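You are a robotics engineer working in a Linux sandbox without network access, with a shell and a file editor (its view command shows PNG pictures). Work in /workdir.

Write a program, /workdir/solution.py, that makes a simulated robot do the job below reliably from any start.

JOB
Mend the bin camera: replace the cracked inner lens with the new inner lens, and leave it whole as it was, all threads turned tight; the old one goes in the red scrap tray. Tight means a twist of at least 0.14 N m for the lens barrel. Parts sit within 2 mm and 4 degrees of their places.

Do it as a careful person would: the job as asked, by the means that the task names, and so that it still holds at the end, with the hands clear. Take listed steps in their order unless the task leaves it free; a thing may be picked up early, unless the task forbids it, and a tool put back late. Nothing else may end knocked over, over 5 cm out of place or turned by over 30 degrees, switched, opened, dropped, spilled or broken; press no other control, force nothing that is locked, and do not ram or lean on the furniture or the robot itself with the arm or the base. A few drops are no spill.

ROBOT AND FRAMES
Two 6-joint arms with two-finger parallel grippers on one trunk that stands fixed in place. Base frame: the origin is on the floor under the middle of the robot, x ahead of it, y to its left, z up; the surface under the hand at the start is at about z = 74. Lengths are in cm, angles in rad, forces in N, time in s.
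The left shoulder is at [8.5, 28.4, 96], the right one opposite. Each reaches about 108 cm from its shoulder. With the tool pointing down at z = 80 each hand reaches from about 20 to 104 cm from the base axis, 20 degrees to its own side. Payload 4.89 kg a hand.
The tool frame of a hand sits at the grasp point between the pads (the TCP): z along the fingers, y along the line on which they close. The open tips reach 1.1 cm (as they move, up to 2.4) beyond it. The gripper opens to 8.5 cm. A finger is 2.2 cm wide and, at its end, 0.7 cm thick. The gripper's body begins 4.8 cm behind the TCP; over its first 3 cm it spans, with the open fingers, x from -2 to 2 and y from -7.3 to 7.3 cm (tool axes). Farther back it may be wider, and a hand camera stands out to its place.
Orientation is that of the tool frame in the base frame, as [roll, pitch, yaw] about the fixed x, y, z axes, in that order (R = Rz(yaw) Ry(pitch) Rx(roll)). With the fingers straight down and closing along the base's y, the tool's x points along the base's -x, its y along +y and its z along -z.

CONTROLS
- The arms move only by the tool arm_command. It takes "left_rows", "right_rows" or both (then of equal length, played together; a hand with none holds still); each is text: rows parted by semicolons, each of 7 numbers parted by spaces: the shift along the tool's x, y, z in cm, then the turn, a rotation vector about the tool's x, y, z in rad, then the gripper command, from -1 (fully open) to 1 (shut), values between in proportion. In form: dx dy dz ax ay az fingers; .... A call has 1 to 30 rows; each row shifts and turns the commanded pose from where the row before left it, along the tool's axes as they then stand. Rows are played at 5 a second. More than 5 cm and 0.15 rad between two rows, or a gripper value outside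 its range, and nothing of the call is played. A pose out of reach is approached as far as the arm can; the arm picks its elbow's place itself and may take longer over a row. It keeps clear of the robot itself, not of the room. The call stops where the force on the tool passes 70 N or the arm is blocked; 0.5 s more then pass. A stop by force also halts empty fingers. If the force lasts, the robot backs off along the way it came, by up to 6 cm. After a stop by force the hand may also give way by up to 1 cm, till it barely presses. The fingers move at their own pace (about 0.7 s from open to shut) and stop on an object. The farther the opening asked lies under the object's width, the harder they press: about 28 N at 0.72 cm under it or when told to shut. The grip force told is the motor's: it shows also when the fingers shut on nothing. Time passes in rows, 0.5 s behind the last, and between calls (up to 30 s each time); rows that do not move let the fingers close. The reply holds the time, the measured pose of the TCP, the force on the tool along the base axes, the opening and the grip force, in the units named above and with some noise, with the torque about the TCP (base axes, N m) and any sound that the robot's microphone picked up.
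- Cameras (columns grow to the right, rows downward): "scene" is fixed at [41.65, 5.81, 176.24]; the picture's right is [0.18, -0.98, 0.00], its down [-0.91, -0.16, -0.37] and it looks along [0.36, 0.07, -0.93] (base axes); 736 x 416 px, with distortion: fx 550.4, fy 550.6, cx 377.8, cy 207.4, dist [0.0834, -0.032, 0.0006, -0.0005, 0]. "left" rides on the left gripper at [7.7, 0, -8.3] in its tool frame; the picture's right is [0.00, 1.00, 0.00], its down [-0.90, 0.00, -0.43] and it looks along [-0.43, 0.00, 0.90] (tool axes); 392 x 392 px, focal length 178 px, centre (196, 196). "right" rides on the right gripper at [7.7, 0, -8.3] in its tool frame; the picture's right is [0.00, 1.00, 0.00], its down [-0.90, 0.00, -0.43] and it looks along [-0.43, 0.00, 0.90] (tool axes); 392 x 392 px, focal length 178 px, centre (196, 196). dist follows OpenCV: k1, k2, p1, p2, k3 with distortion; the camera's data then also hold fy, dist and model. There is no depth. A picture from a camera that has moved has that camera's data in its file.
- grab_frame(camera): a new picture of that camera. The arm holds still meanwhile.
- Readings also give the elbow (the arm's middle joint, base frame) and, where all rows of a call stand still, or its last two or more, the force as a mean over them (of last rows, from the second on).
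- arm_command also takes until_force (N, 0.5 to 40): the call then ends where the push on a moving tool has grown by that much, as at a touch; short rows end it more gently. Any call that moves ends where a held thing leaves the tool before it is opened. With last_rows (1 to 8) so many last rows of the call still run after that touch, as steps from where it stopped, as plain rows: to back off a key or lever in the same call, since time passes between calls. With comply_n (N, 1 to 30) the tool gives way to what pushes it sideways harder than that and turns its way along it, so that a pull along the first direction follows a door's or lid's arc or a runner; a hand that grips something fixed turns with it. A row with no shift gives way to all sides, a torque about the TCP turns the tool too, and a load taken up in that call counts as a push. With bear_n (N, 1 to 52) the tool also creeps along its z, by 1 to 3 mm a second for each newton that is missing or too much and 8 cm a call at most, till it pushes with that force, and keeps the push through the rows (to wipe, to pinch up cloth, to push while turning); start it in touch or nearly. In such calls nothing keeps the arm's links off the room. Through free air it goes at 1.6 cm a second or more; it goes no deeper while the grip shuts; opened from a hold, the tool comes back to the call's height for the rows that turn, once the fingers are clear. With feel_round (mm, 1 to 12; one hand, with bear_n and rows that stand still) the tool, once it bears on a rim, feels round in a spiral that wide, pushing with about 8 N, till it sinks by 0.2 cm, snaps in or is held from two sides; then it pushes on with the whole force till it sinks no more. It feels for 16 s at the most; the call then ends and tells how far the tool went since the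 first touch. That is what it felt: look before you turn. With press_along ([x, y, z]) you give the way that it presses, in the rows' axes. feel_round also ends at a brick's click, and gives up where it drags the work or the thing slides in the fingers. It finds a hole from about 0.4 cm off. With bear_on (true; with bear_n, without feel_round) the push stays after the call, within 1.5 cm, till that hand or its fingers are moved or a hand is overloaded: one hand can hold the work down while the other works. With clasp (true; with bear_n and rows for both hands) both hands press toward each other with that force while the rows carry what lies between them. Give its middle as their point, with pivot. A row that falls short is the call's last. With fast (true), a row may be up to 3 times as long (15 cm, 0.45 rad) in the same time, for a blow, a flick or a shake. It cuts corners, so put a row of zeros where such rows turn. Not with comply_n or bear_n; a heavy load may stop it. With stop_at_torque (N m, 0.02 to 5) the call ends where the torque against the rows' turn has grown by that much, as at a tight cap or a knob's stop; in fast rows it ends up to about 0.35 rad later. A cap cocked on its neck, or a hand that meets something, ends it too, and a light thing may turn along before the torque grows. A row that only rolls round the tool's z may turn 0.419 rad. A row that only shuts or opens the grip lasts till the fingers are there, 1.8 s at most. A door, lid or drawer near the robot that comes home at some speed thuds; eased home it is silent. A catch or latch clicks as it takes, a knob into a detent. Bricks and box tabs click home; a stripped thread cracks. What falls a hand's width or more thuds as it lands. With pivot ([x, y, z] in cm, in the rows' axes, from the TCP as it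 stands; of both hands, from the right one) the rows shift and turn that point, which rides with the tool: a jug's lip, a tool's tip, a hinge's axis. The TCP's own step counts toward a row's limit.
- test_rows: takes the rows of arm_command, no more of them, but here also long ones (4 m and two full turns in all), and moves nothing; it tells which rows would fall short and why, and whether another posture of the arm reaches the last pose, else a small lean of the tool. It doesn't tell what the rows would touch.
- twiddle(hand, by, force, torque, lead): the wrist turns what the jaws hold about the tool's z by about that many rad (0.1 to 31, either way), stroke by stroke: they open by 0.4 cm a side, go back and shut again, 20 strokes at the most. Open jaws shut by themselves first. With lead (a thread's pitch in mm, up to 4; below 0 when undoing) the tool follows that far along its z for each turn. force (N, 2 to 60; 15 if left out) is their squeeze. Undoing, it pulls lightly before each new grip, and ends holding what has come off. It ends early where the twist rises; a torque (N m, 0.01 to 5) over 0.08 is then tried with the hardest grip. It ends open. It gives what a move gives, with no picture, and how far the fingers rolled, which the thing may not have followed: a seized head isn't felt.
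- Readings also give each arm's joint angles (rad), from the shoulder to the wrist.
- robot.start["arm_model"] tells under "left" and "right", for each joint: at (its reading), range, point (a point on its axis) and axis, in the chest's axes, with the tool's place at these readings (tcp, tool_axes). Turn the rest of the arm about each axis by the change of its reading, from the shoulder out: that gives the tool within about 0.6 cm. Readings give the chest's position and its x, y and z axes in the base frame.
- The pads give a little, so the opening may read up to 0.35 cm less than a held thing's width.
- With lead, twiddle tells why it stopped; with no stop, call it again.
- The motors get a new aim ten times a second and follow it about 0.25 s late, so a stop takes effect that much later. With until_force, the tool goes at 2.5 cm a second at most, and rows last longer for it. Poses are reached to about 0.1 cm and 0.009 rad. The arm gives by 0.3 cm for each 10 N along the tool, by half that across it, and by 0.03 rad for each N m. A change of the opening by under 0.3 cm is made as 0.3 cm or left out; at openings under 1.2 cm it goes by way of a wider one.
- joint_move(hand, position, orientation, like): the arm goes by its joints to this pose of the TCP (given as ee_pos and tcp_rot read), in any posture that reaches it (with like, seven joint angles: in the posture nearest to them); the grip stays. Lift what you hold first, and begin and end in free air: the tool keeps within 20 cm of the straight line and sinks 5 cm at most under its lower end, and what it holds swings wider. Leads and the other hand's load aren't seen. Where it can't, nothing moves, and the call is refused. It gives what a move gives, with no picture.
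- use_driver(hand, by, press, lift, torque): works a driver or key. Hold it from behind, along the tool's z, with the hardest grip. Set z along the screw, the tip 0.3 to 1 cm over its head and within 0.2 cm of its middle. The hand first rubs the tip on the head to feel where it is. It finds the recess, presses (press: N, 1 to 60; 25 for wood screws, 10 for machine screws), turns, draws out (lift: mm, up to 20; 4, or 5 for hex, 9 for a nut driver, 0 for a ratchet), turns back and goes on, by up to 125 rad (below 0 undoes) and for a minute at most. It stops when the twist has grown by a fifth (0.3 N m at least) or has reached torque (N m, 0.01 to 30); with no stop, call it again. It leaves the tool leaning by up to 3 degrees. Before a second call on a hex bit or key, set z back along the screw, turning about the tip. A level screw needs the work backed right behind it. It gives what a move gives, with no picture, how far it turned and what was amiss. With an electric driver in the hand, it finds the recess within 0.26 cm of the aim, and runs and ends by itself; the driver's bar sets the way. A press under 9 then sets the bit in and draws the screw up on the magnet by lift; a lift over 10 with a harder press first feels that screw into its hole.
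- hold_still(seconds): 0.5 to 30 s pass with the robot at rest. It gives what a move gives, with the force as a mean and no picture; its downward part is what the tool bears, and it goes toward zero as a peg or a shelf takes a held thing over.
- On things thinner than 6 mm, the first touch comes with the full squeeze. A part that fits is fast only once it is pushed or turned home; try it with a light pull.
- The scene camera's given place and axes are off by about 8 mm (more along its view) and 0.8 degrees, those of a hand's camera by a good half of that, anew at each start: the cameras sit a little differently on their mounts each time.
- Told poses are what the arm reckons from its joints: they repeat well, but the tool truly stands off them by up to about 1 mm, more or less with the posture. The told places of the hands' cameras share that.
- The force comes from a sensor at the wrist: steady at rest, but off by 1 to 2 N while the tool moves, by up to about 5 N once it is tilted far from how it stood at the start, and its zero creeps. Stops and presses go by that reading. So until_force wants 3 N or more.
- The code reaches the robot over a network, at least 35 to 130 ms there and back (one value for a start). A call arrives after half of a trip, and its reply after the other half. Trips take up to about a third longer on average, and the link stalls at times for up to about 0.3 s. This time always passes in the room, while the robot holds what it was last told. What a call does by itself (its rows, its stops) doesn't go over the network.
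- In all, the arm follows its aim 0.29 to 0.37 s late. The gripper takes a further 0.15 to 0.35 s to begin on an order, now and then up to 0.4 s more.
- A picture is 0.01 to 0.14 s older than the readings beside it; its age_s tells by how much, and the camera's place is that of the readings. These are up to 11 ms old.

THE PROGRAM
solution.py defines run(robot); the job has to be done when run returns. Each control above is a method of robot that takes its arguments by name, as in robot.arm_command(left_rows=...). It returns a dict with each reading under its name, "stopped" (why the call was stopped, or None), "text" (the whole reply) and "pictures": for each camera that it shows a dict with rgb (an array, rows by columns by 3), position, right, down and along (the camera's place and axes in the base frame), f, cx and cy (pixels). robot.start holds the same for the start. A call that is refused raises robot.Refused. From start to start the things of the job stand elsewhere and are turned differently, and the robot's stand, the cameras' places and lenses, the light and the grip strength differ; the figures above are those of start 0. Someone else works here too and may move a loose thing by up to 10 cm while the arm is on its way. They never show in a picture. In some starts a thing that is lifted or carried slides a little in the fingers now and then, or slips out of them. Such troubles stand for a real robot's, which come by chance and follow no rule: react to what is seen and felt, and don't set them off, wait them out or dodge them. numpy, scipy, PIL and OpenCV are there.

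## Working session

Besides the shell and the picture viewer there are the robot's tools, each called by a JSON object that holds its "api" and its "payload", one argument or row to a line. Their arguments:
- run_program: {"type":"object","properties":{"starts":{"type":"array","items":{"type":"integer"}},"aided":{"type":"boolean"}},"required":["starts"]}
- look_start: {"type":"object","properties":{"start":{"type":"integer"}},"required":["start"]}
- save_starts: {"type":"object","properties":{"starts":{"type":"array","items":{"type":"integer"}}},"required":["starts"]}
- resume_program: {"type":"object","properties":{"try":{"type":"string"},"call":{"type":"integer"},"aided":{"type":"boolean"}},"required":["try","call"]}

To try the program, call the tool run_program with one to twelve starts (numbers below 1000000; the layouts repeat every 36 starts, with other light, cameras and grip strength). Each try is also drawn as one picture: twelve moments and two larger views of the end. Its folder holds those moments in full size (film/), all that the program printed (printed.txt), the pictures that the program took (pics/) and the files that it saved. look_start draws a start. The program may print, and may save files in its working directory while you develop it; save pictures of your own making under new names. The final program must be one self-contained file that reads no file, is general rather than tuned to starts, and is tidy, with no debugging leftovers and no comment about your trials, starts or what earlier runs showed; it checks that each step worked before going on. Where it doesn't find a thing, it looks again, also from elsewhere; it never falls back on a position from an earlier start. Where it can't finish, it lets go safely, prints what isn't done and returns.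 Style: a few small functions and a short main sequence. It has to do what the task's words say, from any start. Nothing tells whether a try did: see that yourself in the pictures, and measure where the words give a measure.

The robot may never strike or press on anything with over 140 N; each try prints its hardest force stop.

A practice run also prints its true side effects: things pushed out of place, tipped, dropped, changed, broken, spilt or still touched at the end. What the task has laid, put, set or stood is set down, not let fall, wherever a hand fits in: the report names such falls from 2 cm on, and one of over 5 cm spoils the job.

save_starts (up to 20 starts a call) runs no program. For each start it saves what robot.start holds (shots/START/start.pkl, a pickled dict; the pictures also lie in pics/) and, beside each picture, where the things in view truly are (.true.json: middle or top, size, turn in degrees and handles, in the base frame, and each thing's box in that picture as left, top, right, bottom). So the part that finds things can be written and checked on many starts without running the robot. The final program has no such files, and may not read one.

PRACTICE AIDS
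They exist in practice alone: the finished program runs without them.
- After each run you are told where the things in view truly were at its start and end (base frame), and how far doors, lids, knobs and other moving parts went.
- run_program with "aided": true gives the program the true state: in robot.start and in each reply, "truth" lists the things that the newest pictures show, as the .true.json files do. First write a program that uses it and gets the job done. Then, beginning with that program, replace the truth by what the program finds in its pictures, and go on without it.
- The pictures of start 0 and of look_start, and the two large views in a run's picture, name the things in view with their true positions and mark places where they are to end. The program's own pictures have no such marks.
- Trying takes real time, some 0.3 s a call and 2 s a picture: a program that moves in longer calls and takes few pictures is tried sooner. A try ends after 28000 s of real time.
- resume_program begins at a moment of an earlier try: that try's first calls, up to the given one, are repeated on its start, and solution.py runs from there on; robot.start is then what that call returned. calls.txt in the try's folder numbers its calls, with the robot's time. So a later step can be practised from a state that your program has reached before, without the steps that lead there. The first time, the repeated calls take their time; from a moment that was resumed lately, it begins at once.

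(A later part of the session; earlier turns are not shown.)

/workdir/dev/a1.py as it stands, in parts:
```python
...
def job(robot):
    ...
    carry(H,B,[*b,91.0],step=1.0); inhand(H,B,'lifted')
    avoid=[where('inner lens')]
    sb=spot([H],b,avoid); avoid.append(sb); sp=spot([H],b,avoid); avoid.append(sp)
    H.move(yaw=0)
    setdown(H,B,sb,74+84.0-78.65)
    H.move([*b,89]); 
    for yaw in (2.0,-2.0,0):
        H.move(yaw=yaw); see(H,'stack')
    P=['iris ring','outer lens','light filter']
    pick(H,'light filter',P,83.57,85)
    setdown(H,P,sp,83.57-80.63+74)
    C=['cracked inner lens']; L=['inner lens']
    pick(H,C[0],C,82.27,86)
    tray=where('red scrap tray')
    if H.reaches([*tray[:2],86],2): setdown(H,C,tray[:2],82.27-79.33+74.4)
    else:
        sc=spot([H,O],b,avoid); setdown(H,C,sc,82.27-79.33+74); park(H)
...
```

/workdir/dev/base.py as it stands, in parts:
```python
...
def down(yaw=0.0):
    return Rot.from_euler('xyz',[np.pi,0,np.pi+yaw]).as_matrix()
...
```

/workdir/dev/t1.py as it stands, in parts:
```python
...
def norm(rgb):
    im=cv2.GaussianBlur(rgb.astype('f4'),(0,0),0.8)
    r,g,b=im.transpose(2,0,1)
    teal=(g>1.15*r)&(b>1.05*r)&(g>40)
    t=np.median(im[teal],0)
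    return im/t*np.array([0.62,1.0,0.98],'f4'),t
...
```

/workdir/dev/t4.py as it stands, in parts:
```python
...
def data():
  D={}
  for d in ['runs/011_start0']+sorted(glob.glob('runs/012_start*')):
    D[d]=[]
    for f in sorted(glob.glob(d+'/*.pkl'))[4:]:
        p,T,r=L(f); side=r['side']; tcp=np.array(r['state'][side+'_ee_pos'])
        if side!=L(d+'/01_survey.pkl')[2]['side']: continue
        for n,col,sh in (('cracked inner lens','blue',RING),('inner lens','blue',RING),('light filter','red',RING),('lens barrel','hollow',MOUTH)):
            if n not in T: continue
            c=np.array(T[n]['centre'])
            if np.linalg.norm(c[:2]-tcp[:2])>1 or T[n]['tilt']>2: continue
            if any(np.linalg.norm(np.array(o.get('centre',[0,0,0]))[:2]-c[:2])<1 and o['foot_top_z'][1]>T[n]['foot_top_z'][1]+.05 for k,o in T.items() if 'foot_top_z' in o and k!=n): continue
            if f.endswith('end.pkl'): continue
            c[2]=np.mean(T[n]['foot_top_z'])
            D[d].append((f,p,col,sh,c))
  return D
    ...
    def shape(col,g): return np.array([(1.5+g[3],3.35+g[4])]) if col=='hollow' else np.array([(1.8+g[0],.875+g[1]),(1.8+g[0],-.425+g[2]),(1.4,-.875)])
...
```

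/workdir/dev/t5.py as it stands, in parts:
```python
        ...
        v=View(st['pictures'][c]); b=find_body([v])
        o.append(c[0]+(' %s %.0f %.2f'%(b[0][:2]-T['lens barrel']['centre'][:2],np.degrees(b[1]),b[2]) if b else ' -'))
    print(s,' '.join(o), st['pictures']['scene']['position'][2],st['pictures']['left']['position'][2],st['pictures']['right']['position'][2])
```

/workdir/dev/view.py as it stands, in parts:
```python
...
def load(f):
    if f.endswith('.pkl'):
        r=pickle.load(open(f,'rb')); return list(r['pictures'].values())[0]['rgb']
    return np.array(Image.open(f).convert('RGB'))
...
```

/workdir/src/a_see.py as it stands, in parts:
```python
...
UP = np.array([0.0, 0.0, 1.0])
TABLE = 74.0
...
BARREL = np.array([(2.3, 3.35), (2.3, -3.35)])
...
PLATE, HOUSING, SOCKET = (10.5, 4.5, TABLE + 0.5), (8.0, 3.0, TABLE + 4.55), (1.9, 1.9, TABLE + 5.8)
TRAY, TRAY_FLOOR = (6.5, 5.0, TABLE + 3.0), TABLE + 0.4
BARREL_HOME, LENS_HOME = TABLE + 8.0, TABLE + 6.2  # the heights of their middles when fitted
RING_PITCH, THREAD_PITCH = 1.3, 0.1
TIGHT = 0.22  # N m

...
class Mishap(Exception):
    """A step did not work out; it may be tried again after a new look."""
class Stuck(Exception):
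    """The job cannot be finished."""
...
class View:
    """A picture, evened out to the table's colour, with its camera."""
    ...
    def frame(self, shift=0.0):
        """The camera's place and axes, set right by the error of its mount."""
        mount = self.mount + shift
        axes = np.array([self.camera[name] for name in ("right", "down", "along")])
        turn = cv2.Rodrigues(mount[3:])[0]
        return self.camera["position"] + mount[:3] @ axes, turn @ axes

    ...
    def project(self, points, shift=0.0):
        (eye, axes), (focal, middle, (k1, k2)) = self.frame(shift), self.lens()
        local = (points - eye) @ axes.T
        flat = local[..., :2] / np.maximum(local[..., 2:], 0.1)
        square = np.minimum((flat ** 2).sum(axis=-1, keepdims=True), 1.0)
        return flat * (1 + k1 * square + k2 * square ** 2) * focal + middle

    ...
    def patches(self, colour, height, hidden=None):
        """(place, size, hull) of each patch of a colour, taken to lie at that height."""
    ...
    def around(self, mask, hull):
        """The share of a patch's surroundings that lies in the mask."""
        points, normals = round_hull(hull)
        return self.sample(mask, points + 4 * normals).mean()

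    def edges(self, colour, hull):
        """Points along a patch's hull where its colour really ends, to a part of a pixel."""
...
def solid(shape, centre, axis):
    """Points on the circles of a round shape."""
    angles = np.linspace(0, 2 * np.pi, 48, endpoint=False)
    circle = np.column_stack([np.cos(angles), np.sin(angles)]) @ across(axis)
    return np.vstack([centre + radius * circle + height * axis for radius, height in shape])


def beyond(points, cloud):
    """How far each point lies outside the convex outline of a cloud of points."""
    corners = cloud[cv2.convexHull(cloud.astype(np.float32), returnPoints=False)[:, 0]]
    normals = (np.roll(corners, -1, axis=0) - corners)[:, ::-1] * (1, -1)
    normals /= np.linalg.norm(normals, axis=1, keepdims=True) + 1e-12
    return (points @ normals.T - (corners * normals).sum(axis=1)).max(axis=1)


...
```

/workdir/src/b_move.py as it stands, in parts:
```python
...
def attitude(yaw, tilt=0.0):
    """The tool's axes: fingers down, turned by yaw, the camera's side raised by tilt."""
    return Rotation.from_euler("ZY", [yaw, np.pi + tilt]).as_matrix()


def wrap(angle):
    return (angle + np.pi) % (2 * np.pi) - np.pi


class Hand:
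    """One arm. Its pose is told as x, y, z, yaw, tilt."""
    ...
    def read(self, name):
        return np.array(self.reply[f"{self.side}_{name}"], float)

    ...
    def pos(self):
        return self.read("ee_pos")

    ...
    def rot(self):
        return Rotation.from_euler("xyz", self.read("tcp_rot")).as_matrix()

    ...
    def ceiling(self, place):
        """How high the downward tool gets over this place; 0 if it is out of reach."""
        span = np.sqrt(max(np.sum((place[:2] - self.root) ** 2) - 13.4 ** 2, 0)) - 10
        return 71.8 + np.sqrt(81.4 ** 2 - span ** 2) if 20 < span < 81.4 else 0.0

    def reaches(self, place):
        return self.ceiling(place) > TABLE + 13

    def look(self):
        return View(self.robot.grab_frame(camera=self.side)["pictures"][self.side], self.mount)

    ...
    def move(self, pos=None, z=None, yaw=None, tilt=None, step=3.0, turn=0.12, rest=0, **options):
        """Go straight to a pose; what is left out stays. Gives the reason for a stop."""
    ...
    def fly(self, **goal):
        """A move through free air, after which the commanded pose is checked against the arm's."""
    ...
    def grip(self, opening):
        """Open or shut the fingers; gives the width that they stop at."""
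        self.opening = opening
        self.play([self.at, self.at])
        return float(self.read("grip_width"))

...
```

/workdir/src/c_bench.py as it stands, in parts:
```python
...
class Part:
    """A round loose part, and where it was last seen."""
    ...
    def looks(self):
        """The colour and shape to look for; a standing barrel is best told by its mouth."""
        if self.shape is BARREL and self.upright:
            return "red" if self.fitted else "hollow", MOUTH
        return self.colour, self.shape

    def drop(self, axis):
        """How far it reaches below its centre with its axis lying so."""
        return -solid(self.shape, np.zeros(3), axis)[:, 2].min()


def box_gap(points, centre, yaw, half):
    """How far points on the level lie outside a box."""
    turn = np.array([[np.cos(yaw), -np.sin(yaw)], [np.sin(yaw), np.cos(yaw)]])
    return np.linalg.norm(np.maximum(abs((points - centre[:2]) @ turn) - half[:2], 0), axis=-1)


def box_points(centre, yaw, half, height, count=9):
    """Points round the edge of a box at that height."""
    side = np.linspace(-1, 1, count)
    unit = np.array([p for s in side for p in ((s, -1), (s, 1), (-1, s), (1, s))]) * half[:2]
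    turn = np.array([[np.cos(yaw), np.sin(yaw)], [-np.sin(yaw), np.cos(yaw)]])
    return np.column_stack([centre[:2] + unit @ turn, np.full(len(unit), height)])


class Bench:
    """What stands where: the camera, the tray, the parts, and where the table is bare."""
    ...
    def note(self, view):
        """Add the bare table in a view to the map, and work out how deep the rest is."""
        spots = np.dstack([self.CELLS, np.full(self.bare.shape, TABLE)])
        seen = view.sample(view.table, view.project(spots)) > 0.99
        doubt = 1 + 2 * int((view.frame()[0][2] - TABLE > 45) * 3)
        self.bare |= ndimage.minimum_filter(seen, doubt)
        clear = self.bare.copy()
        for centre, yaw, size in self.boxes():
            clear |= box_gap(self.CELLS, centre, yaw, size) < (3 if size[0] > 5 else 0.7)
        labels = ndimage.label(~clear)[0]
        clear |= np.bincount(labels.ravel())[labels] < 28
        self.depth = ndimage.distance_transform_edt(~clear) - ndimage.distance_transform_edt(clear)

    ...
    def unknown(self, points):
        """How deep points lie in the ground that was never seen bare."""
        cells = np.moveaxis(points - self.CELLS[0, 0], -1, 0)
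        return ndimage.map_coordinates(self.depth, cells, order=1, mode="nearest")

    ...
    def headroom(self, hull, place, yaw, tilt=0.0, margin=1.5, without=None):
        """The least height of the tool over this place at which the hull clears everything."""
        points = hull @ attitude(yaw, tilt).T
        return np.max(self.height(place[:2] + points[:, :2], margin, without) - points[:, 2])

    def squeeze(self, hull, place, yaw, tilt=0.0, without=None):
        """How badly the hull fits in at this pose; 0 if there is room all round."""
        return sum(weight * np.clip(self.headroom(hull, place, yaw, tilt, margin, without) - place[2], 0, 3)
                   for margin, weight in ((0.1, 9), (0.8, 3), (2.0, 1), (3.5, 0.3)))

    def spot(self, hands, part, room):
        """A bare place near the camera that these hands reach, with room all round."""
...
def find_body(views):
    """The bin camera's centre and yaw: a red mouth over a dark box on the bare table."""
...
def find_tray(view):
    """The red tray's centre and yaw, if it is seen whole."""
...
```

```bash
cd /workdir; python3 - <<'EOF'
s=open('src/c_bench.py').read()
s=s.replace('''        doubt = 1 + 2 * int((view.frame()[0][2] - TABLE > 45) * 3)
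        self.bare |= ndimage.minimum_filter(seen, doubt)
''','''        distance = np.linalg.norm(view.frame()[0] - spots[seen].mean(axis=0)) if seen.any() else 0
        self.bare |= ndimage.minimum_filter(seen, 1 + 2 * int(distance / 45))
''')
open('src/c_bench.py','w').write(s)
EOF
cat > src/d_job.py <<'EOF'


# ---------------------------------------------------------------- the job

class Job:
    def __init__(self, robot):
        self.robot = robot
        self.hands = [Hand(robot, "left"), Hand(robot, "right")]  # the survey puts the main one first
        self.barrel = Part("lens barrel", "black", BARREL)
        self.old, self.new = Part("cracked lens", "blue"), Part("new lens", "blue")
        self.rings = [Part("iris ring", "yellow"), Part("outer lens", "green"), Part("light filter", "red")]
        self.bench = Bench([self.barrel, self.old, self.new, *self.rings])

    # Getting about

    def hand_for(self, place, wanted=None):
        """A hand that reaches the place; the other one is sent out of its way."""
        able = [hand for hand in (wanted or self.hands[0], *self.hands) if hand.reaches(place)]
        hand = able[0] if able else max(self.hands, key=lambda hand: -np.linalg.norm(hand.root - place[:2]))
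        self.park(next(other for other in self.hands if other is not hand))
        return hand

    def park(self, hand):
        place = np.r_[hand.root + (39, 6 * np.sign(hand.root[1])), TABLE + 31]
        if np.linalg.norm(hand.at[:3] - place) > 1:
            self.travel(hand, place, 0.0)

    def travel(self, hand, place, yaw, load=None):
        """Go up, across and down to a place, or to as near over it as is clear."""
        hull, margin = hand.hull(), 1.5
        if load:
            hull = np.vstack([hull, solid(load.shape, *load.hold)])
            margin = 4.0 if load is self.barrel else margin
        way = np.linspace(hand.at[[0, 1, 3]], (*place[:2], yaw), 30)
        needs = [self.bench.headroom(hull, stop, stop[2]) + margin for stop in way]
        far = np.linalg.norm(way[-1, :2] - way[0, :2]) > 5
        high = max(*needs, place[2], (TABLE + 7.5 + hull[:, 2].max()) * far)
        if min(high, hand.ceiling(hand.at)) > hand.at[2] + 0.1:
            hand.fly(z=min(high, hand.ceiling(hand.at)), step=1.5)
        hand.fly(pos=(*place[:2], min(high, hand.ceiling(place))), yaw=yaw, tilt=0.0)
        if max(place[2], needs[-1]) < hand.at[2] - 0.1:
            hand.fly(z=max(place[2], needs[-1]))

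    def best_yaw(self, hand, place, yaws, tilt=0.0, part=None):
        """The yaw that leaves the hand most room; of equals, the earliest."""
        hull = hand.hull()
        return yaws[np.argmin([self.bench.squeeze(hull, place, yaw, tilt, part) + 0.01 * rank
                               for rank, yaw in enumerate(yaws)])]

    # Finding things

    def look(self, hand):
        view = hand.look()
        self.bench.note(view)
        return view

    def views(self, near=None):
        """Pictures from more and more places, for finding what is missing."""
        places = [] if near is None else [near[:2]]
        places.append(None)
        for turn in (0.6, 0.25, -0.1):
            places += [hand.root + 70 * np.array([np.cos(turn), -np.sign(hand.root[1]) * np.sin(turn)])
                       for hand in self.hands]
        for place in places:
            if place is None:
                for hand in self.hands:
                    self.park(hand)
                yield View(self.robot.grab_frame(camera="scene")["pictures"]["scene"])
                continue
            hand = self.hand_for(place)
            while not hand.reaches(place):
                place = place + 0.03 * (hand.root - place)
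            for turn in (0.0, 2.1, -2.1):
                self.travel(hand, np.r_[place, TABLE + 24], hand.bearing(place) + turn)
                yield self.look(hand)

    def sight(self, view, part, within=15.0):
        """The place and the outline of the patch that is most likely the part, or None."""
        (colour, shape), bench = part.looks, self.bench
        middle = part.centre + shape[:, 1].mean() * part.axis
        small, large = 2 * shape[0, 0], np.hypot(2 * shape[0, 0], np.ptp(shape[:, 1]))
        body = np.vstack([box_points(*bench.body, np.add(size, 0.3), size[2]) for size in (PLATE, HOUSING)])
        twins = [other.centre for other in bench.parts
                 if other is not part and other.colour == colour and other.centre is not None]
        best = within, None
        for place, size, hull in view.patches(colour, middle[2], body if colour == "black" else None):
            away = np.linalg.norm(place - middle)
            if not 0.7 * small < size < (1.3 if part.known else 2.0) * large:
                continue
            if any(beyond(view.project(twin[None]), hull)[0] < 0 for twin in twins) and away > 1:
                continue
            if away > 2 and (view.around(view.paper, hull) > 0.6 or bench.unknown(place[None, :2])[0] > 5
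                             or part is not self.old and bench.support(place) == TRAY_FLOOR):
                continue
            cost = away + 2 * abs(size - np.clip(size, small, large))
            if cost < best[0]:
                best = cost, (place - middle + part.centre, (view, view.edges(colour, hull)))
        return best[1]

    def recheck(self, hand, part):
        """Look at a part that should lie as it did; gives how far it was from its known place."""
        seen = self.sight(self.look(hand), part)
        if seen:
            miss, centre, _, _ = fit([seen[1]], part.looks[1], seen[0], part.axis)
            if miss < 1.1:
                away, part.centre = np.linalg.norm(centre - part.centre), centre
                return away
        part.known = False
        return np.inf

    def circle(self, hand, part, heights):
        """The part's outlines as seen from all round."""
        sightings = []
        hand.grip(8.5)
        for turn, height in zip((0.0, 2.1, -2.1, 0.0), heights):
            self.travel(hand, part.centre + height * UP, hand.bearing(part.centre) + turn)
            seen = self.sight(self.look(hand), part)
            if seen:
                part.centre = seen[0]
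                sightings.append(seen[1])
            if not hand.reaches(part.centre):
                break
        if len(sightings) < 2:
            part.known = False
            raise Mishap(f"the {part.name} is not to be seen")
        return sightings

    def calibrate(self, hand, part):
        """Find how the hand's camera sits on its mount, from a part that stands upright."""
        hand.mount = np.zeros(6)
        sightings = self.circle(hand, part, np.array([8.0, 3.0, 3.0, 0.0]) + GRASP)
        miss, centre, _, mount = fit(sightings, part.looks[1], part.centre, UP, mount=1.0)
        if miss > 0.8 or len(sightings) < 4:
            raise Mishap(f"the views of the {part.name} do not agree")
        part.centre, hand.mount, hand.calibrated = centre, mount, True

    def study(self, part):
        """Find a part that has strayed, and tell how it lies."""
        part.known = part.fitted = False
        part.centre = np.r_[part.centre[:2], TABLE + part.radius]
        seen = next(filter(None, (self.sight(view, part, 200.0) for view in self.views(part.centre))), None)
        if not seen:
            raise Stuck(f"the {part.name} is nowhere to be seen")
        part.centre = seen[0]
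        hand = self.hand_for(part.centre)
        if not hand.reaches(part.centre):
            raise Stuck(f"the {part.name} lies out of reach")
        sightings = self.circle(hand, part, np.array([10.0, 6.0, 6.0, 4.0]) + 2 * part.half)
        tries = []
        for axis in (UP, -UP, *(np.array([np.cos(a), np.sin(a), 0]) for a in np.arange(6) * np.pi / 3)):
            miss, centre, axis, _ = fit(sightings, part.shape, part.centre, axis, 3.0, 0.4, not hand.calibrated)
            gap = centre[2] - part.drop(axis) - self.bench.support(centre)
            tries.append((miss + 0.5 * min(abs(gap), 0.6), miss, gap, centre, axis))
        _, miss, gap, centre, axis = min(tries, key=lambda entry: entry[0])
        if miss > 1.5:
            raise Mishap(f"the views of the {part.name} do not agree")
        if abs(axis[2]) > 0.985 and abs(gap) < 0.25:
            axis = UP * np.sign(axis[2])
            centre[2] = self.bench.support(centre) + part.half
        part.centre, part.axis, part.known = centre, axis, True

    def survey(self):
        """Find the camera, the tray and the new lens."""
        bench = self.bench
        first = [View(picture) for picture in self.robot.start["pictures"].values()]
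        for view in first:
            bench.note(view)
        bench.body = find_body(first) or next(filter(None, (find_body([view]) for view in self.views())), None)
        if not bench.body:
            raise Stuck("the bin camera is nowhere to be seen")
        self.hands.sort(key=lambda hand: np.linalg.norm(hand.root - bench.body[0][:2]))
        self.centre_stack(bench.body[0])
        hand = self.hand_for(bench.body[0])
        self.travel(hand, bench.body[0] + (-8, 0, 16), hand.bearing(bench.body[0]))
        first.insert(0, self.look(hand))
        bench.body = find_body(first[:1]) or bench.body
        self.centre_stack(bench.body[0])
        bench.tray = next(filter(None, map(find_tray, first)), None)
        self.new.centre = np.r_[bench.body[0][:2], TABLE + self.new.half]
        seen = next(filter(None, (self.sight(view, self.new, 200.0) for view in first)), None)
        if seen:
            self.new.centre = seen[0]
        else:
            self.study(self.new)
        self.calibrate(self.hand_for(bench.body[0]), self.barrel)
        self.centre_stack(self.barrel.centre)

    def centre_stack(self, place):
        """Take this place for the axis of the barrel and of the rings that are fitted."""
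        self.bench.body = np.array(place[:2]), self.bench.body[1]
        for part in (self.old, *self.rings, self.barrel):
            if part.centre is None or part.fitted:
                part.centre, part.axis, part.known, part.fitted = self.home(part), UP, True, True

    def home(self, part):
        """Where a part's centre belongs."""
        level = self.rings.index(part) + 1 if part in self.rings else 0
        return np.r_[self.bench.body[0][:2], BARREL_HOME if part is self.barrel else LENS_HOME + level * RING_PITCH]

    # Handling

    def grasp(self, hand, part):
        """The place, yaw and tilt at which to take a part, so that it can be stood upright."""
        bearing, axis, tilt = hand.bearing(part.centre), part.axis, 0.0
        yaws = bearing + 0.2 * np.array(sorted(range(-14, 15), key=abs))
        place = part.centre + GRASP * UP
        if abs(axis[2]) < 0.7:
            toward = np.arctan2(-axis[1], -axis[0]) - bearing
            yaws = bearing + np.array([turn for turn in wrap(toward + np.array([0, np.pi])) if abs(turn) < 2.9])
            place = part.centre + (1.0 * UP + 1.8 * axis if part is self.barrel else 1.7 * UP)
        elif axis[2] < 0 and hand is self.hands[0]:
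            yaw = self.best_yaw(hand, place, yaws[9:17], LOW_TILT, part)
            slanted = place - 0.65 * np.array([np.cos(yaw), np.sin(yaw), 0.15])
            if self.bench.squeeze(hand.hull(), slanted + 0.5 * UP, yaw, LOW_TILT, part) < 1:
                return slanted, yaw, LOW_TILT
        return place, self.best_yaw(hand, place, yaws, tilt, part), tilt

    def approach(self, part, wanted=None):
        """Bring a hand's open fingers round a part, following it if it is moved."""
        for _ in range(6):
            if not part.known:
                self.study(part)
            hand = self.hand_for(part.centre, wanted)
            if not hand.reaches(part.centre):
                raise Stuck(f"the {part.name} lies out of reach")
            if part.upright and not hand.calibrated:
                self.calibrate(hand, part)
                if part.fitted:
                    self.centre_stack((part.centre[:2] + self.bench.body[0]) / 2)
            hand.grip(2 * part.radius + 2.8)
            place, yaw, tilt = self.grasp(hand, part)
            self.travel(hand, place + 4 * UP, yaw)
            before = part.centre
            if self.recheck(hand, part) > 1.0:
                continue
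            place, before = place + part.centre - before, part.centre
            hand.fly(pos=(*place[:2], hand.at[2]), tilt=tilt)
            if hand.move(pos=place, step=0.5, until_force=5):
                part.known = False
            elif tilt or not part.upright or self.recheck(hand, part) < 0.8:
                hand.fly(pos=place + part.centre - before)
                return hand
            hand.fly(z=hand.at[2] + 5)
            hand.fly(tilt=0.0)
        raise Mishap(f"the {part.name} could not be got between the fingers")

    def close_on(self, hand, part):
        """Shut the fingers and note how the part sits in them."""
        width = hand.grip(0.0)
        if abs(width - 2 * part.radius) > 0.4 or part.upright and self.recheck(hand, part) > 1.0:
            hand.grip(2 * part.radius + 2.8)
            part.known = False
            raise Mishap(f"the fingers missed the {part.name}")
        part.hold, part.fitted = (hand.rot.T @ (part.centre - hand.pos), hand.rot.T @ part.axis), False

    def unmoved(self, hand, part, within):
        """Whether the held part still sits in the fingers as it was taken."""
        if hand.read("grip_width") < 2 * part.radius - 0.5:
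            raise Mishap(f"the {part.name} slipped out")
        part.centre = hand.pos + hand.rot @ part.hold[0]
        return self.recheck(hand, part) < within

    def let_go(self, hand, part):
        part.centre, part.axis = hand.pos + hand.rot @ part.hold[0], hand.rot @ part.hold[1]
        part.hold = None
        hand.grip(2 * part.radius + 2.0)

    def put_down(self, hand, part, place, tilt=0.0):
        """Set the held part down there by touch, with the hand at that tilt."""
        upright = part.upright and not tilt
        yaws = hand.bearing(place) + np.array((1.2, -1.2, 1.5, -1.5, 0.9, -0.9) if not upright else
                                              (0.0, 0.6, -0.6, 1.2, -1.2, 1.8, -1.8))
        offset, axis = (attitude(0.0, tilt) @ vector for vector in part.hold)
        support = self.bench.support(place)
        z = support + part.drop(axis) - offset[2]
        yaw = self.best_yaw(hand, np.r_[place, z + 0.5], yaws, tilt)
        goal = np.r_[place - (attitude(yaw, tilt) @ part.hold[0])[:2], z]
        self.travel(hand, goal + (3.5 if tilt or hand.at[4] else 1.5) * UP, yaw, part)
        if tilt:
            hand.fly(tilt=tilt)
        stop = hand.move(z=z - 0.6, step=0.2, until_force=3)
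        if hand.read("grip_width") < 2 * part.radius - 0.5:
            raise Mishap(f"the {part.name} slipped out")
        self.let_go(hand, part)
        part.known = bool(upright and stop and abs(hand.pos[2] - z) < 1.0)
        if part.known:
            part.centre[2], part.axis = support + part.half, UP
            self.recheck(hand, part)
        hand.fly(z=hand.at[2] + 2 * part.half + 2)

    def fetch(self, part, wanted, upright=True):
        """Get a part into the wanted hand, standing it up and handing it over by way of the table."""
        for _ in range(8):
            hand = self.approach(part, wanted)
            self.close_on(hand, part)
            if hand is wanted and (part.upright or not upright):
                return hand
            top_out = part.hold[1][0] > 0.4 and upright and hand is self.hands[0]
            tilt = (1.3 if part is self.barrel and not hand.at[4] else HIGH_TILT) * top_out
            self.put_down(hand, part, self.bench.spot([hand, wanted], part, 7 if part.upright else 15), tilt)
        raise Stuck(f"the {part.name} cannot be stood upright")

    def set_aside(self, part):
        hand = self.fetch(part, self.hands[0]) if part.hold is None else self.hands[0]
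        self.put_down(hand, part, self.bench.spot([hand], part, 7))

    def lower_on(self, hand, part, goal, yaw):
        """Lower the held part over the camera till it bears at the goal, feeling round if it does not."""
        place = goal - attitude(yaw) @ part.hold[0]
        self.travel(hand, place + 1.2 * UP, yaw, part)
        if not self.unmoved(hand, part, 0.15):
            raise Mishap(f"the {part.name} has slid in the fingers")
        place[:2] = goal[:2] - (part.centre - hand.pos)[:2]
        clear = 6.7 if part is self.barrel else 0.9
        for dx, dy in ((0, 0), (1, 0), (-1, 0), (0, 1), (0, -1), (2, 0), (-2, 0)):
            aim = place + attitude(yaw) @ (0.1 * dx, 0.1 * dy, 0)
            hand.fly(pos=(*aim[:2], hand.at[2]))
            hand.fly(z=aim[2] + clear, step=0.5)
            stop = hand.move(z=aim[2] - 0.5, step=0.25 if part is self.barrel else 0.1, until_force=4)
            if stop and hand.pos[2] < aim[2] + 0.17:
                return
            hand.fly(z=aim[2] + clear + 0.4, step=0.5)
        raise Mishap(f"the {part.name} does not go into its place")

    # The steps

    def unscrew(self):
        barrel, home = self.barrel, self.home(self.barrel)
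        hand = self.hand_for(home)
        first, last = hand.bearing(home) + np.array([-STROKE, STROKE]) / 2
        hand.grip(7.4)
        self.travel(hand, barrel.centre + (GRASP + 4) * UP, first)
        if hand.move(pos=(*home[:2], barrel.centre[2] + GRASP), step=0.5, until_force=5):
            raise Mishap("something is in the way round the barrel")
        for stroke in range(10):
            if abs(hand.grip(0.0) - 2 * barrel.radius) > 0.4:
                raise Mishap("the fingers missed the barrel")
            hand.move(yaw=last, turn=0.4 if stroke else 0.12, stop_at_torque=0.25 if stroke else 0.5)
            z = hand.at[2]
            if stroke >= 4 and not hand.move(z=z + 0.5, step=0.1, until_force=5):
                barrel.hold, barrel.fitted = (GRASP * UP, -UP), False
                return self.lift_barrel(hand)
            hand.move(z=z)
            hand.grip(5.6)
            hand.fly(yaw=first, turn=0.4)
            hand.fly(pos=(*home[:2], min(z + THREAD_PITCH * STROKE / (2 * np.pi), home[2] + GRASP + 0.45)))
        raise Stuck("the barrel does not come off")

    def lift_barrel(self, hand):
        """Lift the barrel clear, and put it back if it has slid down in the fingers."""
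        low = hand.at[2]
        hand.fly(z=min(low + 7.5, hand.ceiling(hand.at)), step=1.0)
        if not self.unmoved(hand, self.barrel, 0.6):
            hand.move(z=low - 0.8, step=0.25, until_force=4)
            self.let_go(hand, self.barrel)
            raise Mishap("the barrel has slid in the fingers")

    def take_off_barrel(self):
        if self.barrel.fitted:
            self.unscrew()
        self.set_aside(self.barrel)
        self.hands[0].calibrated = False

    def scrap(self):
        """Lay the cracked lens in the tray."""
        bench, lens = self.bench, self.old
        bench.tray = bench.tray or next(filter(None, map(find_tray, self.views())), None)
        if not bench.tray:
            raise Stuck("the scrap tray is nowhere to be seen")
        hand = self.fetch(lens, next((hand for hand in self.hands if hand.reaches(bench.tray[0])), None), False)
        for _ in range(4):
            before = bench.tray[0]
            self.travel(hand, np.r_[before, TABLE + 14], hand.bearing(before), lens)
            bench.tray = find_tray(self.look(hand))
            if not bench.tray or not hand.reaches(bench.tray[0]):
                raise Mishap("the scrap tray has been moved")
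            if np.linalg.norm(bench.tray[0] - before) < 2:
                break
        self.put_down(hand, lens, bench.tray[0])
        self.travel(hand, np.r_[bench.tray[0], TABLE + 14], hand.at[3])
        view = self.look(hand)
        bench.tray, seen = find_tray(view), self.sight(view, lens)
        if not (bench.tray and seen and box_gap(seen[0][:2], *bench.tray, np.add(TRAY, -1.5)) == 0):
            lens.known = False
            raise Mishap("the cracked lens is not in the tray")

    def seat(self, ring):
        hand, home = self.fetch(ring, self.hands[0]), self.home(ring)
        self.lower_on(hand, ring, home, hand.bearing(home))
        self.let_go(hand, ring)
        ring.centre, ring.axis = home, UP
        ring.fitted = self.recheck(hand, ring) < 0.2
        if not ring.fitted:
            ring.known = False
            raise Mishap(f"the {ring.name} is not in its seat")

    def screw_on(self):
        barrel, home = self.barrel, self.home(self.barrel)
        hand = self.fetch(barrel, self.hands[0])
        first, last = hand.bearing(home) + np.array([STROKE, -STROKE]) / 2
        self.lift_barrel(hand)
        self.lower_on(hand, barrel, home + 0.5 * UP, first)
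        idle = hand.read("moment")[2]
        self.let_go(hand, barrel)
        barrel.centre, barrel.axis, barrel.fitted = home + 0.4 * UP, UP, True
        for stroke in range(9):
            idle = hand.read("moment")[2]
            hand.grip(0.0)
            hand.move(z=hand.at[2] - 0.08)
            if hand.move(yaw=last, turn=0.2, stop_at_torque=0.1):
                break
            hand.grip(5.6)
            hand.fly(yaw=first, turn=0.4)
            hand.fly(pos=(*home[:2], hand.at[2]))
        for _ in range(12):
            if hand.read("moment")[2] - idle > TIGHT:
                break
            hand.move(yaw=hand.at[3] - 0.05, rest=2)
        twist = hand.read("moment")[2] - idle
        hand.grip(7.0)
        barrel.centre = home
        if twist < TIGHT or self.recheck(hand, barrel) > 0.3:
            raise Mishap("the barrel is not home and tight")

    def build(self):
        """Fit what is missing of the stack, from the bottom up, and then the barrel."""
        if self.barrel.fitted:
            self.take_off_barrel()
        for ring in (self.new, *self.rings):
            if not ring.fitted:
                self.seat(ring)
        self.screw_on()

    # When things go wrong

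    def free_hands(self):
        """Set down what is still held; note as lost what is not."""
        hand = min(self.hands, key=lambda hand: hand.at[2] - 100 * (hand.opening == 0))
        for part in self.bench.parts:
            if part.hold is None:
                continue
            part.known = False
            if hand.grip(0.0) > 2 * part.radius - 0.5:
                self.put_down(hand, part, self.bench.spot([hand], part, 7))
            else:
                self.let_go(hand, part)
        hand.grip(8.5)
        hand.fly(z=min(hand.at[2] + 5, hand.ceiling(hand.at)))

    def check_stack(self):
        """See what is on the camera, from the top down."""
        for part in (self.barrel, *self.rings[::-1], self.old, self.new):
            home = self.home(part)
            dropped_over = part is self.barrel and np.linalg.norm((part.centre - home)[:2]) < 2
            if part.fitted or dropped_over:
                part.centre, part.axis, part.known, part.fitted = home + 0.3 * UP * dropped_over, UP, True, True
                hand = self.hand_for(home)
                self.travel(hand, home + (GRASP + 3) * UP, hand.bearing(home))
                if self.recheck(hand, part) < (0.8 if dropped_over else 0.3):
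                    return
                part.known = part.fitted = False

    def persist(self, step, *parts):
        """Do a step; after a mishap, set things straight and try it again."""
        trouble = None
        for _ in range(8):
            try:
                if trouble:
                    self.free_hands()
                    self.check_stack()
                return step(*parts)
            except Mishap as mishap:
                trouble = mishap
        raise Stuck(str(trouble))

    def withdraw(self):
        self.free_hands()
        for hand in self.hands:
            self.park(hand)


def run(robot):
    job = Job(robot)
    try:
        job.persist(job.survey)
        job.persist(job.take_off_barrel)
        for ring in reversed(job.rings):
            job.persist(job.set_aside, ring)
        job.persist(job.scrap)
        job.persist(job.build)
        print("The new lens is fitted, the barrel is tight and the cracked lens is in the tray.")
    except (Stuck, robot.Refused) as reason:
        print(f"Not finished: {reason}.")
    job.persist(job.withdraw)
EOF
sed -i 's/^TIGHT = 0.22  # N m/TIGHT = 0.22  # N m\n\nGRASP = 2.05  # the TCP over the middle of an upright part\nSTROKE = 4.8  # the turn of the wrist in one go\nLOW_TILT, HIGH_TILT = -0.61, 0.96  # as far as the hand can lean just over the table/' src/a_see.py
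cat > dev/harness.py <<'EOF'


# ======== development harness ========
import pickle as _pk, time as _time, functools as _ft, traceback as _tb
np.set_printoptions(precision=2, suppress=True, linewidth=220)
_LOG = open("log.txt", "w"); _S = dict(n=0, depth=0, truth={}, clock=0, job=None, calls=0, tag="")
_NAMES = {"lens barrel": "lens barrel", "cracked lens": "cracked inner lens", "new lens": "inner lens", "iris ring": "iris ring", "outer lens": "outer lens", "light filter": "light filter"}
def _log(*a): print(f"{_S['calls']:4d} {_S['clock']:6.1f}", "  " * _S["depth"], *a, file=_LOG, flush=True)
def _err(p):
    t = _S["truth"].get(_NAMES[p.name])
    if not t or p.centre is None: return "(unseen)"
    c = np.array(t["centre"], float)
    return f"err {p.centre - c} true {c} tilt {t['tilt']} axis {p.axis}" + ("" if p.known else " UNKNOWN")
class _Proxy:
    def __init__(s, r): s.r = r; s.start = r.start; s.Refused = r.Refused; s.state = r.start
    def _t(s, rep):
        _S["calls"] += 1; _S["clock"] = rep.get("clock", _S["clock"])
        if "truth" in rep: _S["truth"] = {x["name"]: x for x in rep["truth"]}
    def arm_command(s, **k):
        if _HOOK: k = _HOOK(s, k) or k
        rep = s.r.arm_command(**k); s._t(rep); s.state = rep
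        side = "left" if "left_rows" in k else "right"
        std = ('clock', 'left_', 'right_', 'chest', 'left joints', 'right joints', 'stopped', 'stops so far')
        ex = [l for l in rep['text'].split('\n') if not l.startswith(std)]
        opt = {a: b for a, b in k.items() if not a.endswith("rows")}
        if rep["stopped"] or ex or opt or np.linalg.norm(rep[side + "_contact_force"]) > 8:
            _log(">", side[0], opt or "", rep[side + "_ee_pos"], "F", rep[side + "_contact_force"], "Mz", rep[side + "_moment"][2], "w", rep[side + "_grip_width"], (rep["stopped"] or "")[:60], ex or "")
        return rep
    def grab_frame(s, camera):
        rep = s.r.grab_frame(camera=camera); s._t(rep); _S["n"] += 1
        job = _S["job"]
        rep["state"] = {k: v for k, v in s.state.items() if k != "pictures"}; rep["side"] = camera
        rep["mount"] = next((h.mount for h in job.hands if h.side == camera), np.zeros(6))
        _pk.dump(rep, open(f"{_S['n']:03d}_{_S['tag']}.pkl", "wb"))
        return rep
    def __getattr__(s, n): return getattr(s.r, n)
def _wrap(name, quiet=False):
    f = getattr(Job, name)
    @_ft.wraps(f)
    def g(self, *a, **k):
        _S["job"] = self; part = next((x for x in a if isinstance(x, Part)), None)
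        args = [x.name if isinstance(x, Part) else x.side if isinstance(x, Hand) else np.round(x, 2) if isinstance(x, (float, np.ndarray)) else x for x in a]
        if not quiet: _log(name, *args)
        _S["depth"] += 1; old = _S["tag"]; _S["tag"] = name + ("-" + part.name.split()[0] if part else "") if name != "recheck" else old
        try: r = f(self, *a, **k)
        except (Mishap, Stuck) as e:
            if not getattr(e, "told", 0): _log("!!", type(e).__name__, e); e.told = 1
            raise
        finally: _S["depth"] -= 1; _S["tag"] = old
        if name == "recheck": _log(f"see#{_S['n']} {part.name} away {r:.2f} miss {_S.get('miss', -1):.2f}", _err(part))
        if name in ("calibrate", "study"): _log(f"= #{_S['n']} miss {_S.get('miss', -1):.2f}", _err(part), np.round(a[0].mount, 3).tolist() if name == "calibrate" else "")
        if name == "grasp": _log("grasp", r[0], "yaw-b %.2f tilt %.2f" % (r[1] - a[0].bearing(r[0]), r[2]))
        return r
    setattr(Job, name, g)
for _n in ("survey calibrate study approach close_on put_down lower_on unscrew lift_barrel scrap seat screw_on free_hands check_stack set_aside withdraw").split():
    if hasattr(Job, _n): _wrap(_n)
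for _n in ("recheck", "grasp"): _wrap(_n, True)
_fit = fit
def fit(*a, **k):
    r = _fit(*a, **k); _S["miss"] = r[0]; return r
_HOOK = None
_run = run
def run(robot):
    t = _time.time()
    try: _run(_Proxy(robot))
    except Exception: _log(_tb.format_exc()); print(_tb.format_exc()[-600:])
    _log("END real %.0f" % (_time.time() - t), {n: (x.get("centre", x.get("top")), x.get("tilt")) for n, x in _S["truth"].items()})
EOF
cat > build.sh <<'EOF'
#!/bin/sh
cd /workdir; cat src/a_see.py src/b_move.py src/c_bench.py src/d_job.py "$@" > solution.py; cd /tmp && python3 -c "import ast;ast.parse(open('/workdir/solution.py').read())"; wc -l /workdir/solution.py
EOF
chmod +x build.sh; ./build.sh dev/harness.py
```

```text
1007 /workdir/solution.py
```

{"api": "run_program", "payload": {
  "starts": [1],
  "aided": true
}}

```text
start 1: the program ran to its end; ended at 4 s after 1 calls; force stops 0; side effects: none; picture: runs/014_start1/film.png
truly, at the start (base frame, cm): inner lens middle [83.9, 16.3, 74.9], turned 56.0 degrees; light filter middle [72.5, 10.0, 84.1], turned -90.0 degrees; lens barrel middle [72.5, 10.0, 82.0], turned -90.0 degrees; red scrap tray top [75.5, -25.0, 74.4], turned 90.0 degrees; scrap tray middle [75.5, -25.0, 75.5], turned -90.0 degrees
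truly, at the end (base frame, cm): inner lens middle [83.9, 16.3, 74.9], turned 56.0 degrees; light filter middle [72.5, 10.0, 84.1], turned -90.0 degrees; lens barrel middle [72.5, 10.0, 82.0], turned -90.0 degrees; red scrap tray top [75.5, -25.0, 74.4], turned 90.0 degrees
e "solution.py", line 1005, in run
    try: _run(_Proxy(robot))
         ~~~~^^^^^^^^^^^^^^^
  File "solution.py", line 931, in run
    job.persist(job.survey)
    ~~~~~~~~~~~^^^^^^^^^^^^
  File "solution.py", line 917, in persist
    return step(*parts)
  File "solution.py", line 985, in g
    try: r = f(self, *a, **k)
             ~^^^^^^^^^^^^^^^
  File "solution.py", line 620, in survey
    self.travel(hand, bench.body[0] + (-8, 0, 16), hand.bearing(bench.body[0]))
                      ~~~~~~~~~~~~~~^~~~~~~~~~~~~
ValueError: operands could not be broadcast together with shapes (2,) (3,)
```

```bash
cd /workdir; sed -i 's/self.travel(hand, bench.body\[0\] + (-8, 0, 16), hand.bearing(bench.body\[0\]))/self.travel(hand, self.barrel.centre + (-8, 0, 18), hand.bearing(bench.body[0]))/' src/d_job.py; ./build.sh dev/harness.py; wc -l src/*
```

```text
1007 /workdir/solution.py
  189 src/a_see.py
  111 src/b_move.py
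  146 src/c_bench.py
  494 src/d_job.py
  940 total
```

{"api": "run_program", "payload": {
  "starts": [1],
  "aided": true
}}

```text
start 1: the program ran to its end; ended at 198 s after 98 calls; force stops 0; side effects: none; picture: runs/015_start1/film.png
truly, at the start (base frame, cm): inner lens middle [83.9, 16.3, 74.9], turned 56.0 degrees; light filter middle [72.5, 10.0, 84.1], turned -90.0 degrees; lens barrel middle [72.5, 10.0, 82.0], turned -90.0 degrees; red scrap tray top [75.5, -25.0, 74.4], turned 90.0 degrees; scrap tray middle [75.5, -25.0, 75.5], turned -90.0 degrees
truly, at the end (base frame, cm): inner lens middle [83.9, 16.3, 74.9], turned 56.0 degrees; iris ring middle [72.5, 10.0, 81.5], turned -90.0 degrees; outer lens middle [72.5, 10.0, 82.8], turned -90.0 degrees; light filter middle [90.6, 5.8, 75.7], turned -108.0 degrees; lens barrel middle [61.0, 9.9, 77.4], turned -20.0 degrees; cracked inner lens middle [72.5, 10.0, 80.2], turned -90.0 degrees; red scrap tray top [75.5, -25.0, 74.4], turned 90.0 degrees
Not finished: the light filter lies out of reach.
```

```bash
cd /workdir; cut -c1-200 $(ls -d runs/* | tail -1)/log.txt | head -150
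```

```text
   0    0.0  survey
   3    6.3    calibrate left lens barrel
  15   30.2    = #5 miss 0.33 err [0.06 0.05 0.  ] true [72.5 10.  82. ] tilt 0 axis [0. 0. 1.] [0.193, -0.037, -0.546, 0.007, 0.004, 0.002]
  15   30.2  unscrew
  18   39.8    > l {'until_force': 5} [72.55, 10.02, 84.11] F [0.2, 0.5, 0.3] Mz -0.02 w 7.45  
  20   49.4    > l {'stop_at_torque': 0.5} [72.47, 10.01, 84.17] F [-0.6, 0.0, 2.8] Mz -0.04 w 4.48  
  21   52.5    > l {'stop_at_torque': 0.5} [72.51, 9.99, 84.19] F [0.0, -0.5, 2.5] Mz -0.03 w 4.48  
  27   64.8    > l {'stop_at_torque': 0.25} [72.52, 10.02, 84.21] F [-0.3, 0.4, 2.2] Mz -0.05 w 4.52  
  33   77.1    > l {'stop_at_torque': 0.25} [72.52, 9.96, 84.32] F [-0.2, -2.8, 1.6] Mz -0.05 w 4.56  
  39   89.4    > l {'stop_at_torque': 0.25} [72.55, 9.92, 84.43] F [-3.5, -2.0, 2.2] Mz -0.03 w 4.6  
  45  102.0    > l {'stop_at_torque': 0.25} [72.53, 9.95, 84.49] F [0.1, -3.5, 1.7] Mz -0.03 w 4.6  
  46  104.2    > l {'until_force': 5} [72.53, 9.95, 84.49] F [1.1, -3.0, -1.0] Mz 0.02 w 4.6 stopped in row 6 (left hand): the force on the tool changed  
  52  116.6    > l {'stop_at_torque': 0.25} [72.55, 10.05, 84.5] F [0.5, -0.5, 2.3] Mz -0.03 w 4.52  
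  53  118.7    > l {'until_force': 5} [72.56, 10.05, 84.92] F [0.2, -0.4, -0.4] Mz 0.0 w 4.52  
  53  118.7    lift_barrel left
  55  121.3      see#6 lens barrel away 0.13 miss 0.16 err [0.07 0.19 0.02] true [72.5 10.  90.4] tilt 0 axis [0. 0. 1.]
  55  121.3  set_aside lens barrel
  55  121.3    put_down left lens barrel [61. 10.]
  59  135.1      > l {'until_force': 3} [61.01, 9.96, 79.48] F [-0.2, -0.1, 0.5] Mz 0.01 w 4.52 stopped in row 24 (left hand): the force on the tool changed 
  61  136.8      see#7 lens barrel away 0.22 miss 0.46 err [ 0.18 -0.08 -0.05] true [61.   9.9 77.4] tilt 0 axis [0. 0. 1.]
  62  138.5  set_aside light filter
  62  138.5    approach light filter left
  62  138.5      calibrate left light filter
  73  162.0      = #11 miss 0.49 err [0.09 0.07 0.  ] true [72.5 10.  84.1] tilt 0 axis [0. 0. 1.] [0.286, 0.033, -0.447, -0.003, 0.009, 0.004]
  74  164.0      grasp [72.57 10.06 86.15] yaw-b 0.00 tilt 0.00
  77  166.8      see#12 light filter away 0.01 miss 0.49 err [0.06 0.06 0.  ] true [72.5 10.  84.1] tilt 0 axis [0. 0. 1.]
  79  170.8      > l {'until_force': 5} [72.57, 9.94, 86.25] F [0.5, 0.0, 0.4] Mz 0.01 w 6.42  
  80  170.8      see#13 light filter away 0.04 miss 0.35 err [0.1  0.04 0.  ] true [72.5 10.  84.1] tilt 0 axis [0. 0. 1.]
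  81  172.0    close_on left light filter
  83  173.2      see#14 light filter away 0.04 miss 0.33 err [0.08 0.07 0.  ] true [72.5 10.  84.1] tilt 0 axis [0. 0. 1.]
  83  173.2    put_down left light filter [84.  8.]
  85  176.7      > l  [83.96, 7.94, 88.16] F [-0.2, -0.7, -0.5] Mz 0.01 w 0.0 stopped in row 5 (left hand): the held thing left the tool;  ['heard: thud']
  85  176.7      !! Mishap stopped in row 5 (left hand): the held thing left the tool; the commanded pose is now the measured one
  85  176.7  free_hands
  89  182.4  check_stack
  91  184.4    see#15 outer lens away 0.08 miss 0.38 err [-0.01  0.05  0.  ] true [72.5 10.  82.8] tilt 0 axis [0. 0. 1.]
  91  184.4  set_aside light filter
  91  184.4    approach light filter left
  91  184.4      study light filter
  94  188.8        !! Stuck the light filter lies out of reach
  94  188.8  withdraw
  94  188.8    free_hands
  98  197.5  END real 127 {'inner lens': ([83.9, 16.3, 74.9], 0), 'outer lens': ([72.5, 10.0, 82.8], 0), 'light filter': ([90.6, 5.8, 75.7], 56), 'lens barrel': ([61.0, 9.9, 77.4], 0), 'cracked inner 
```

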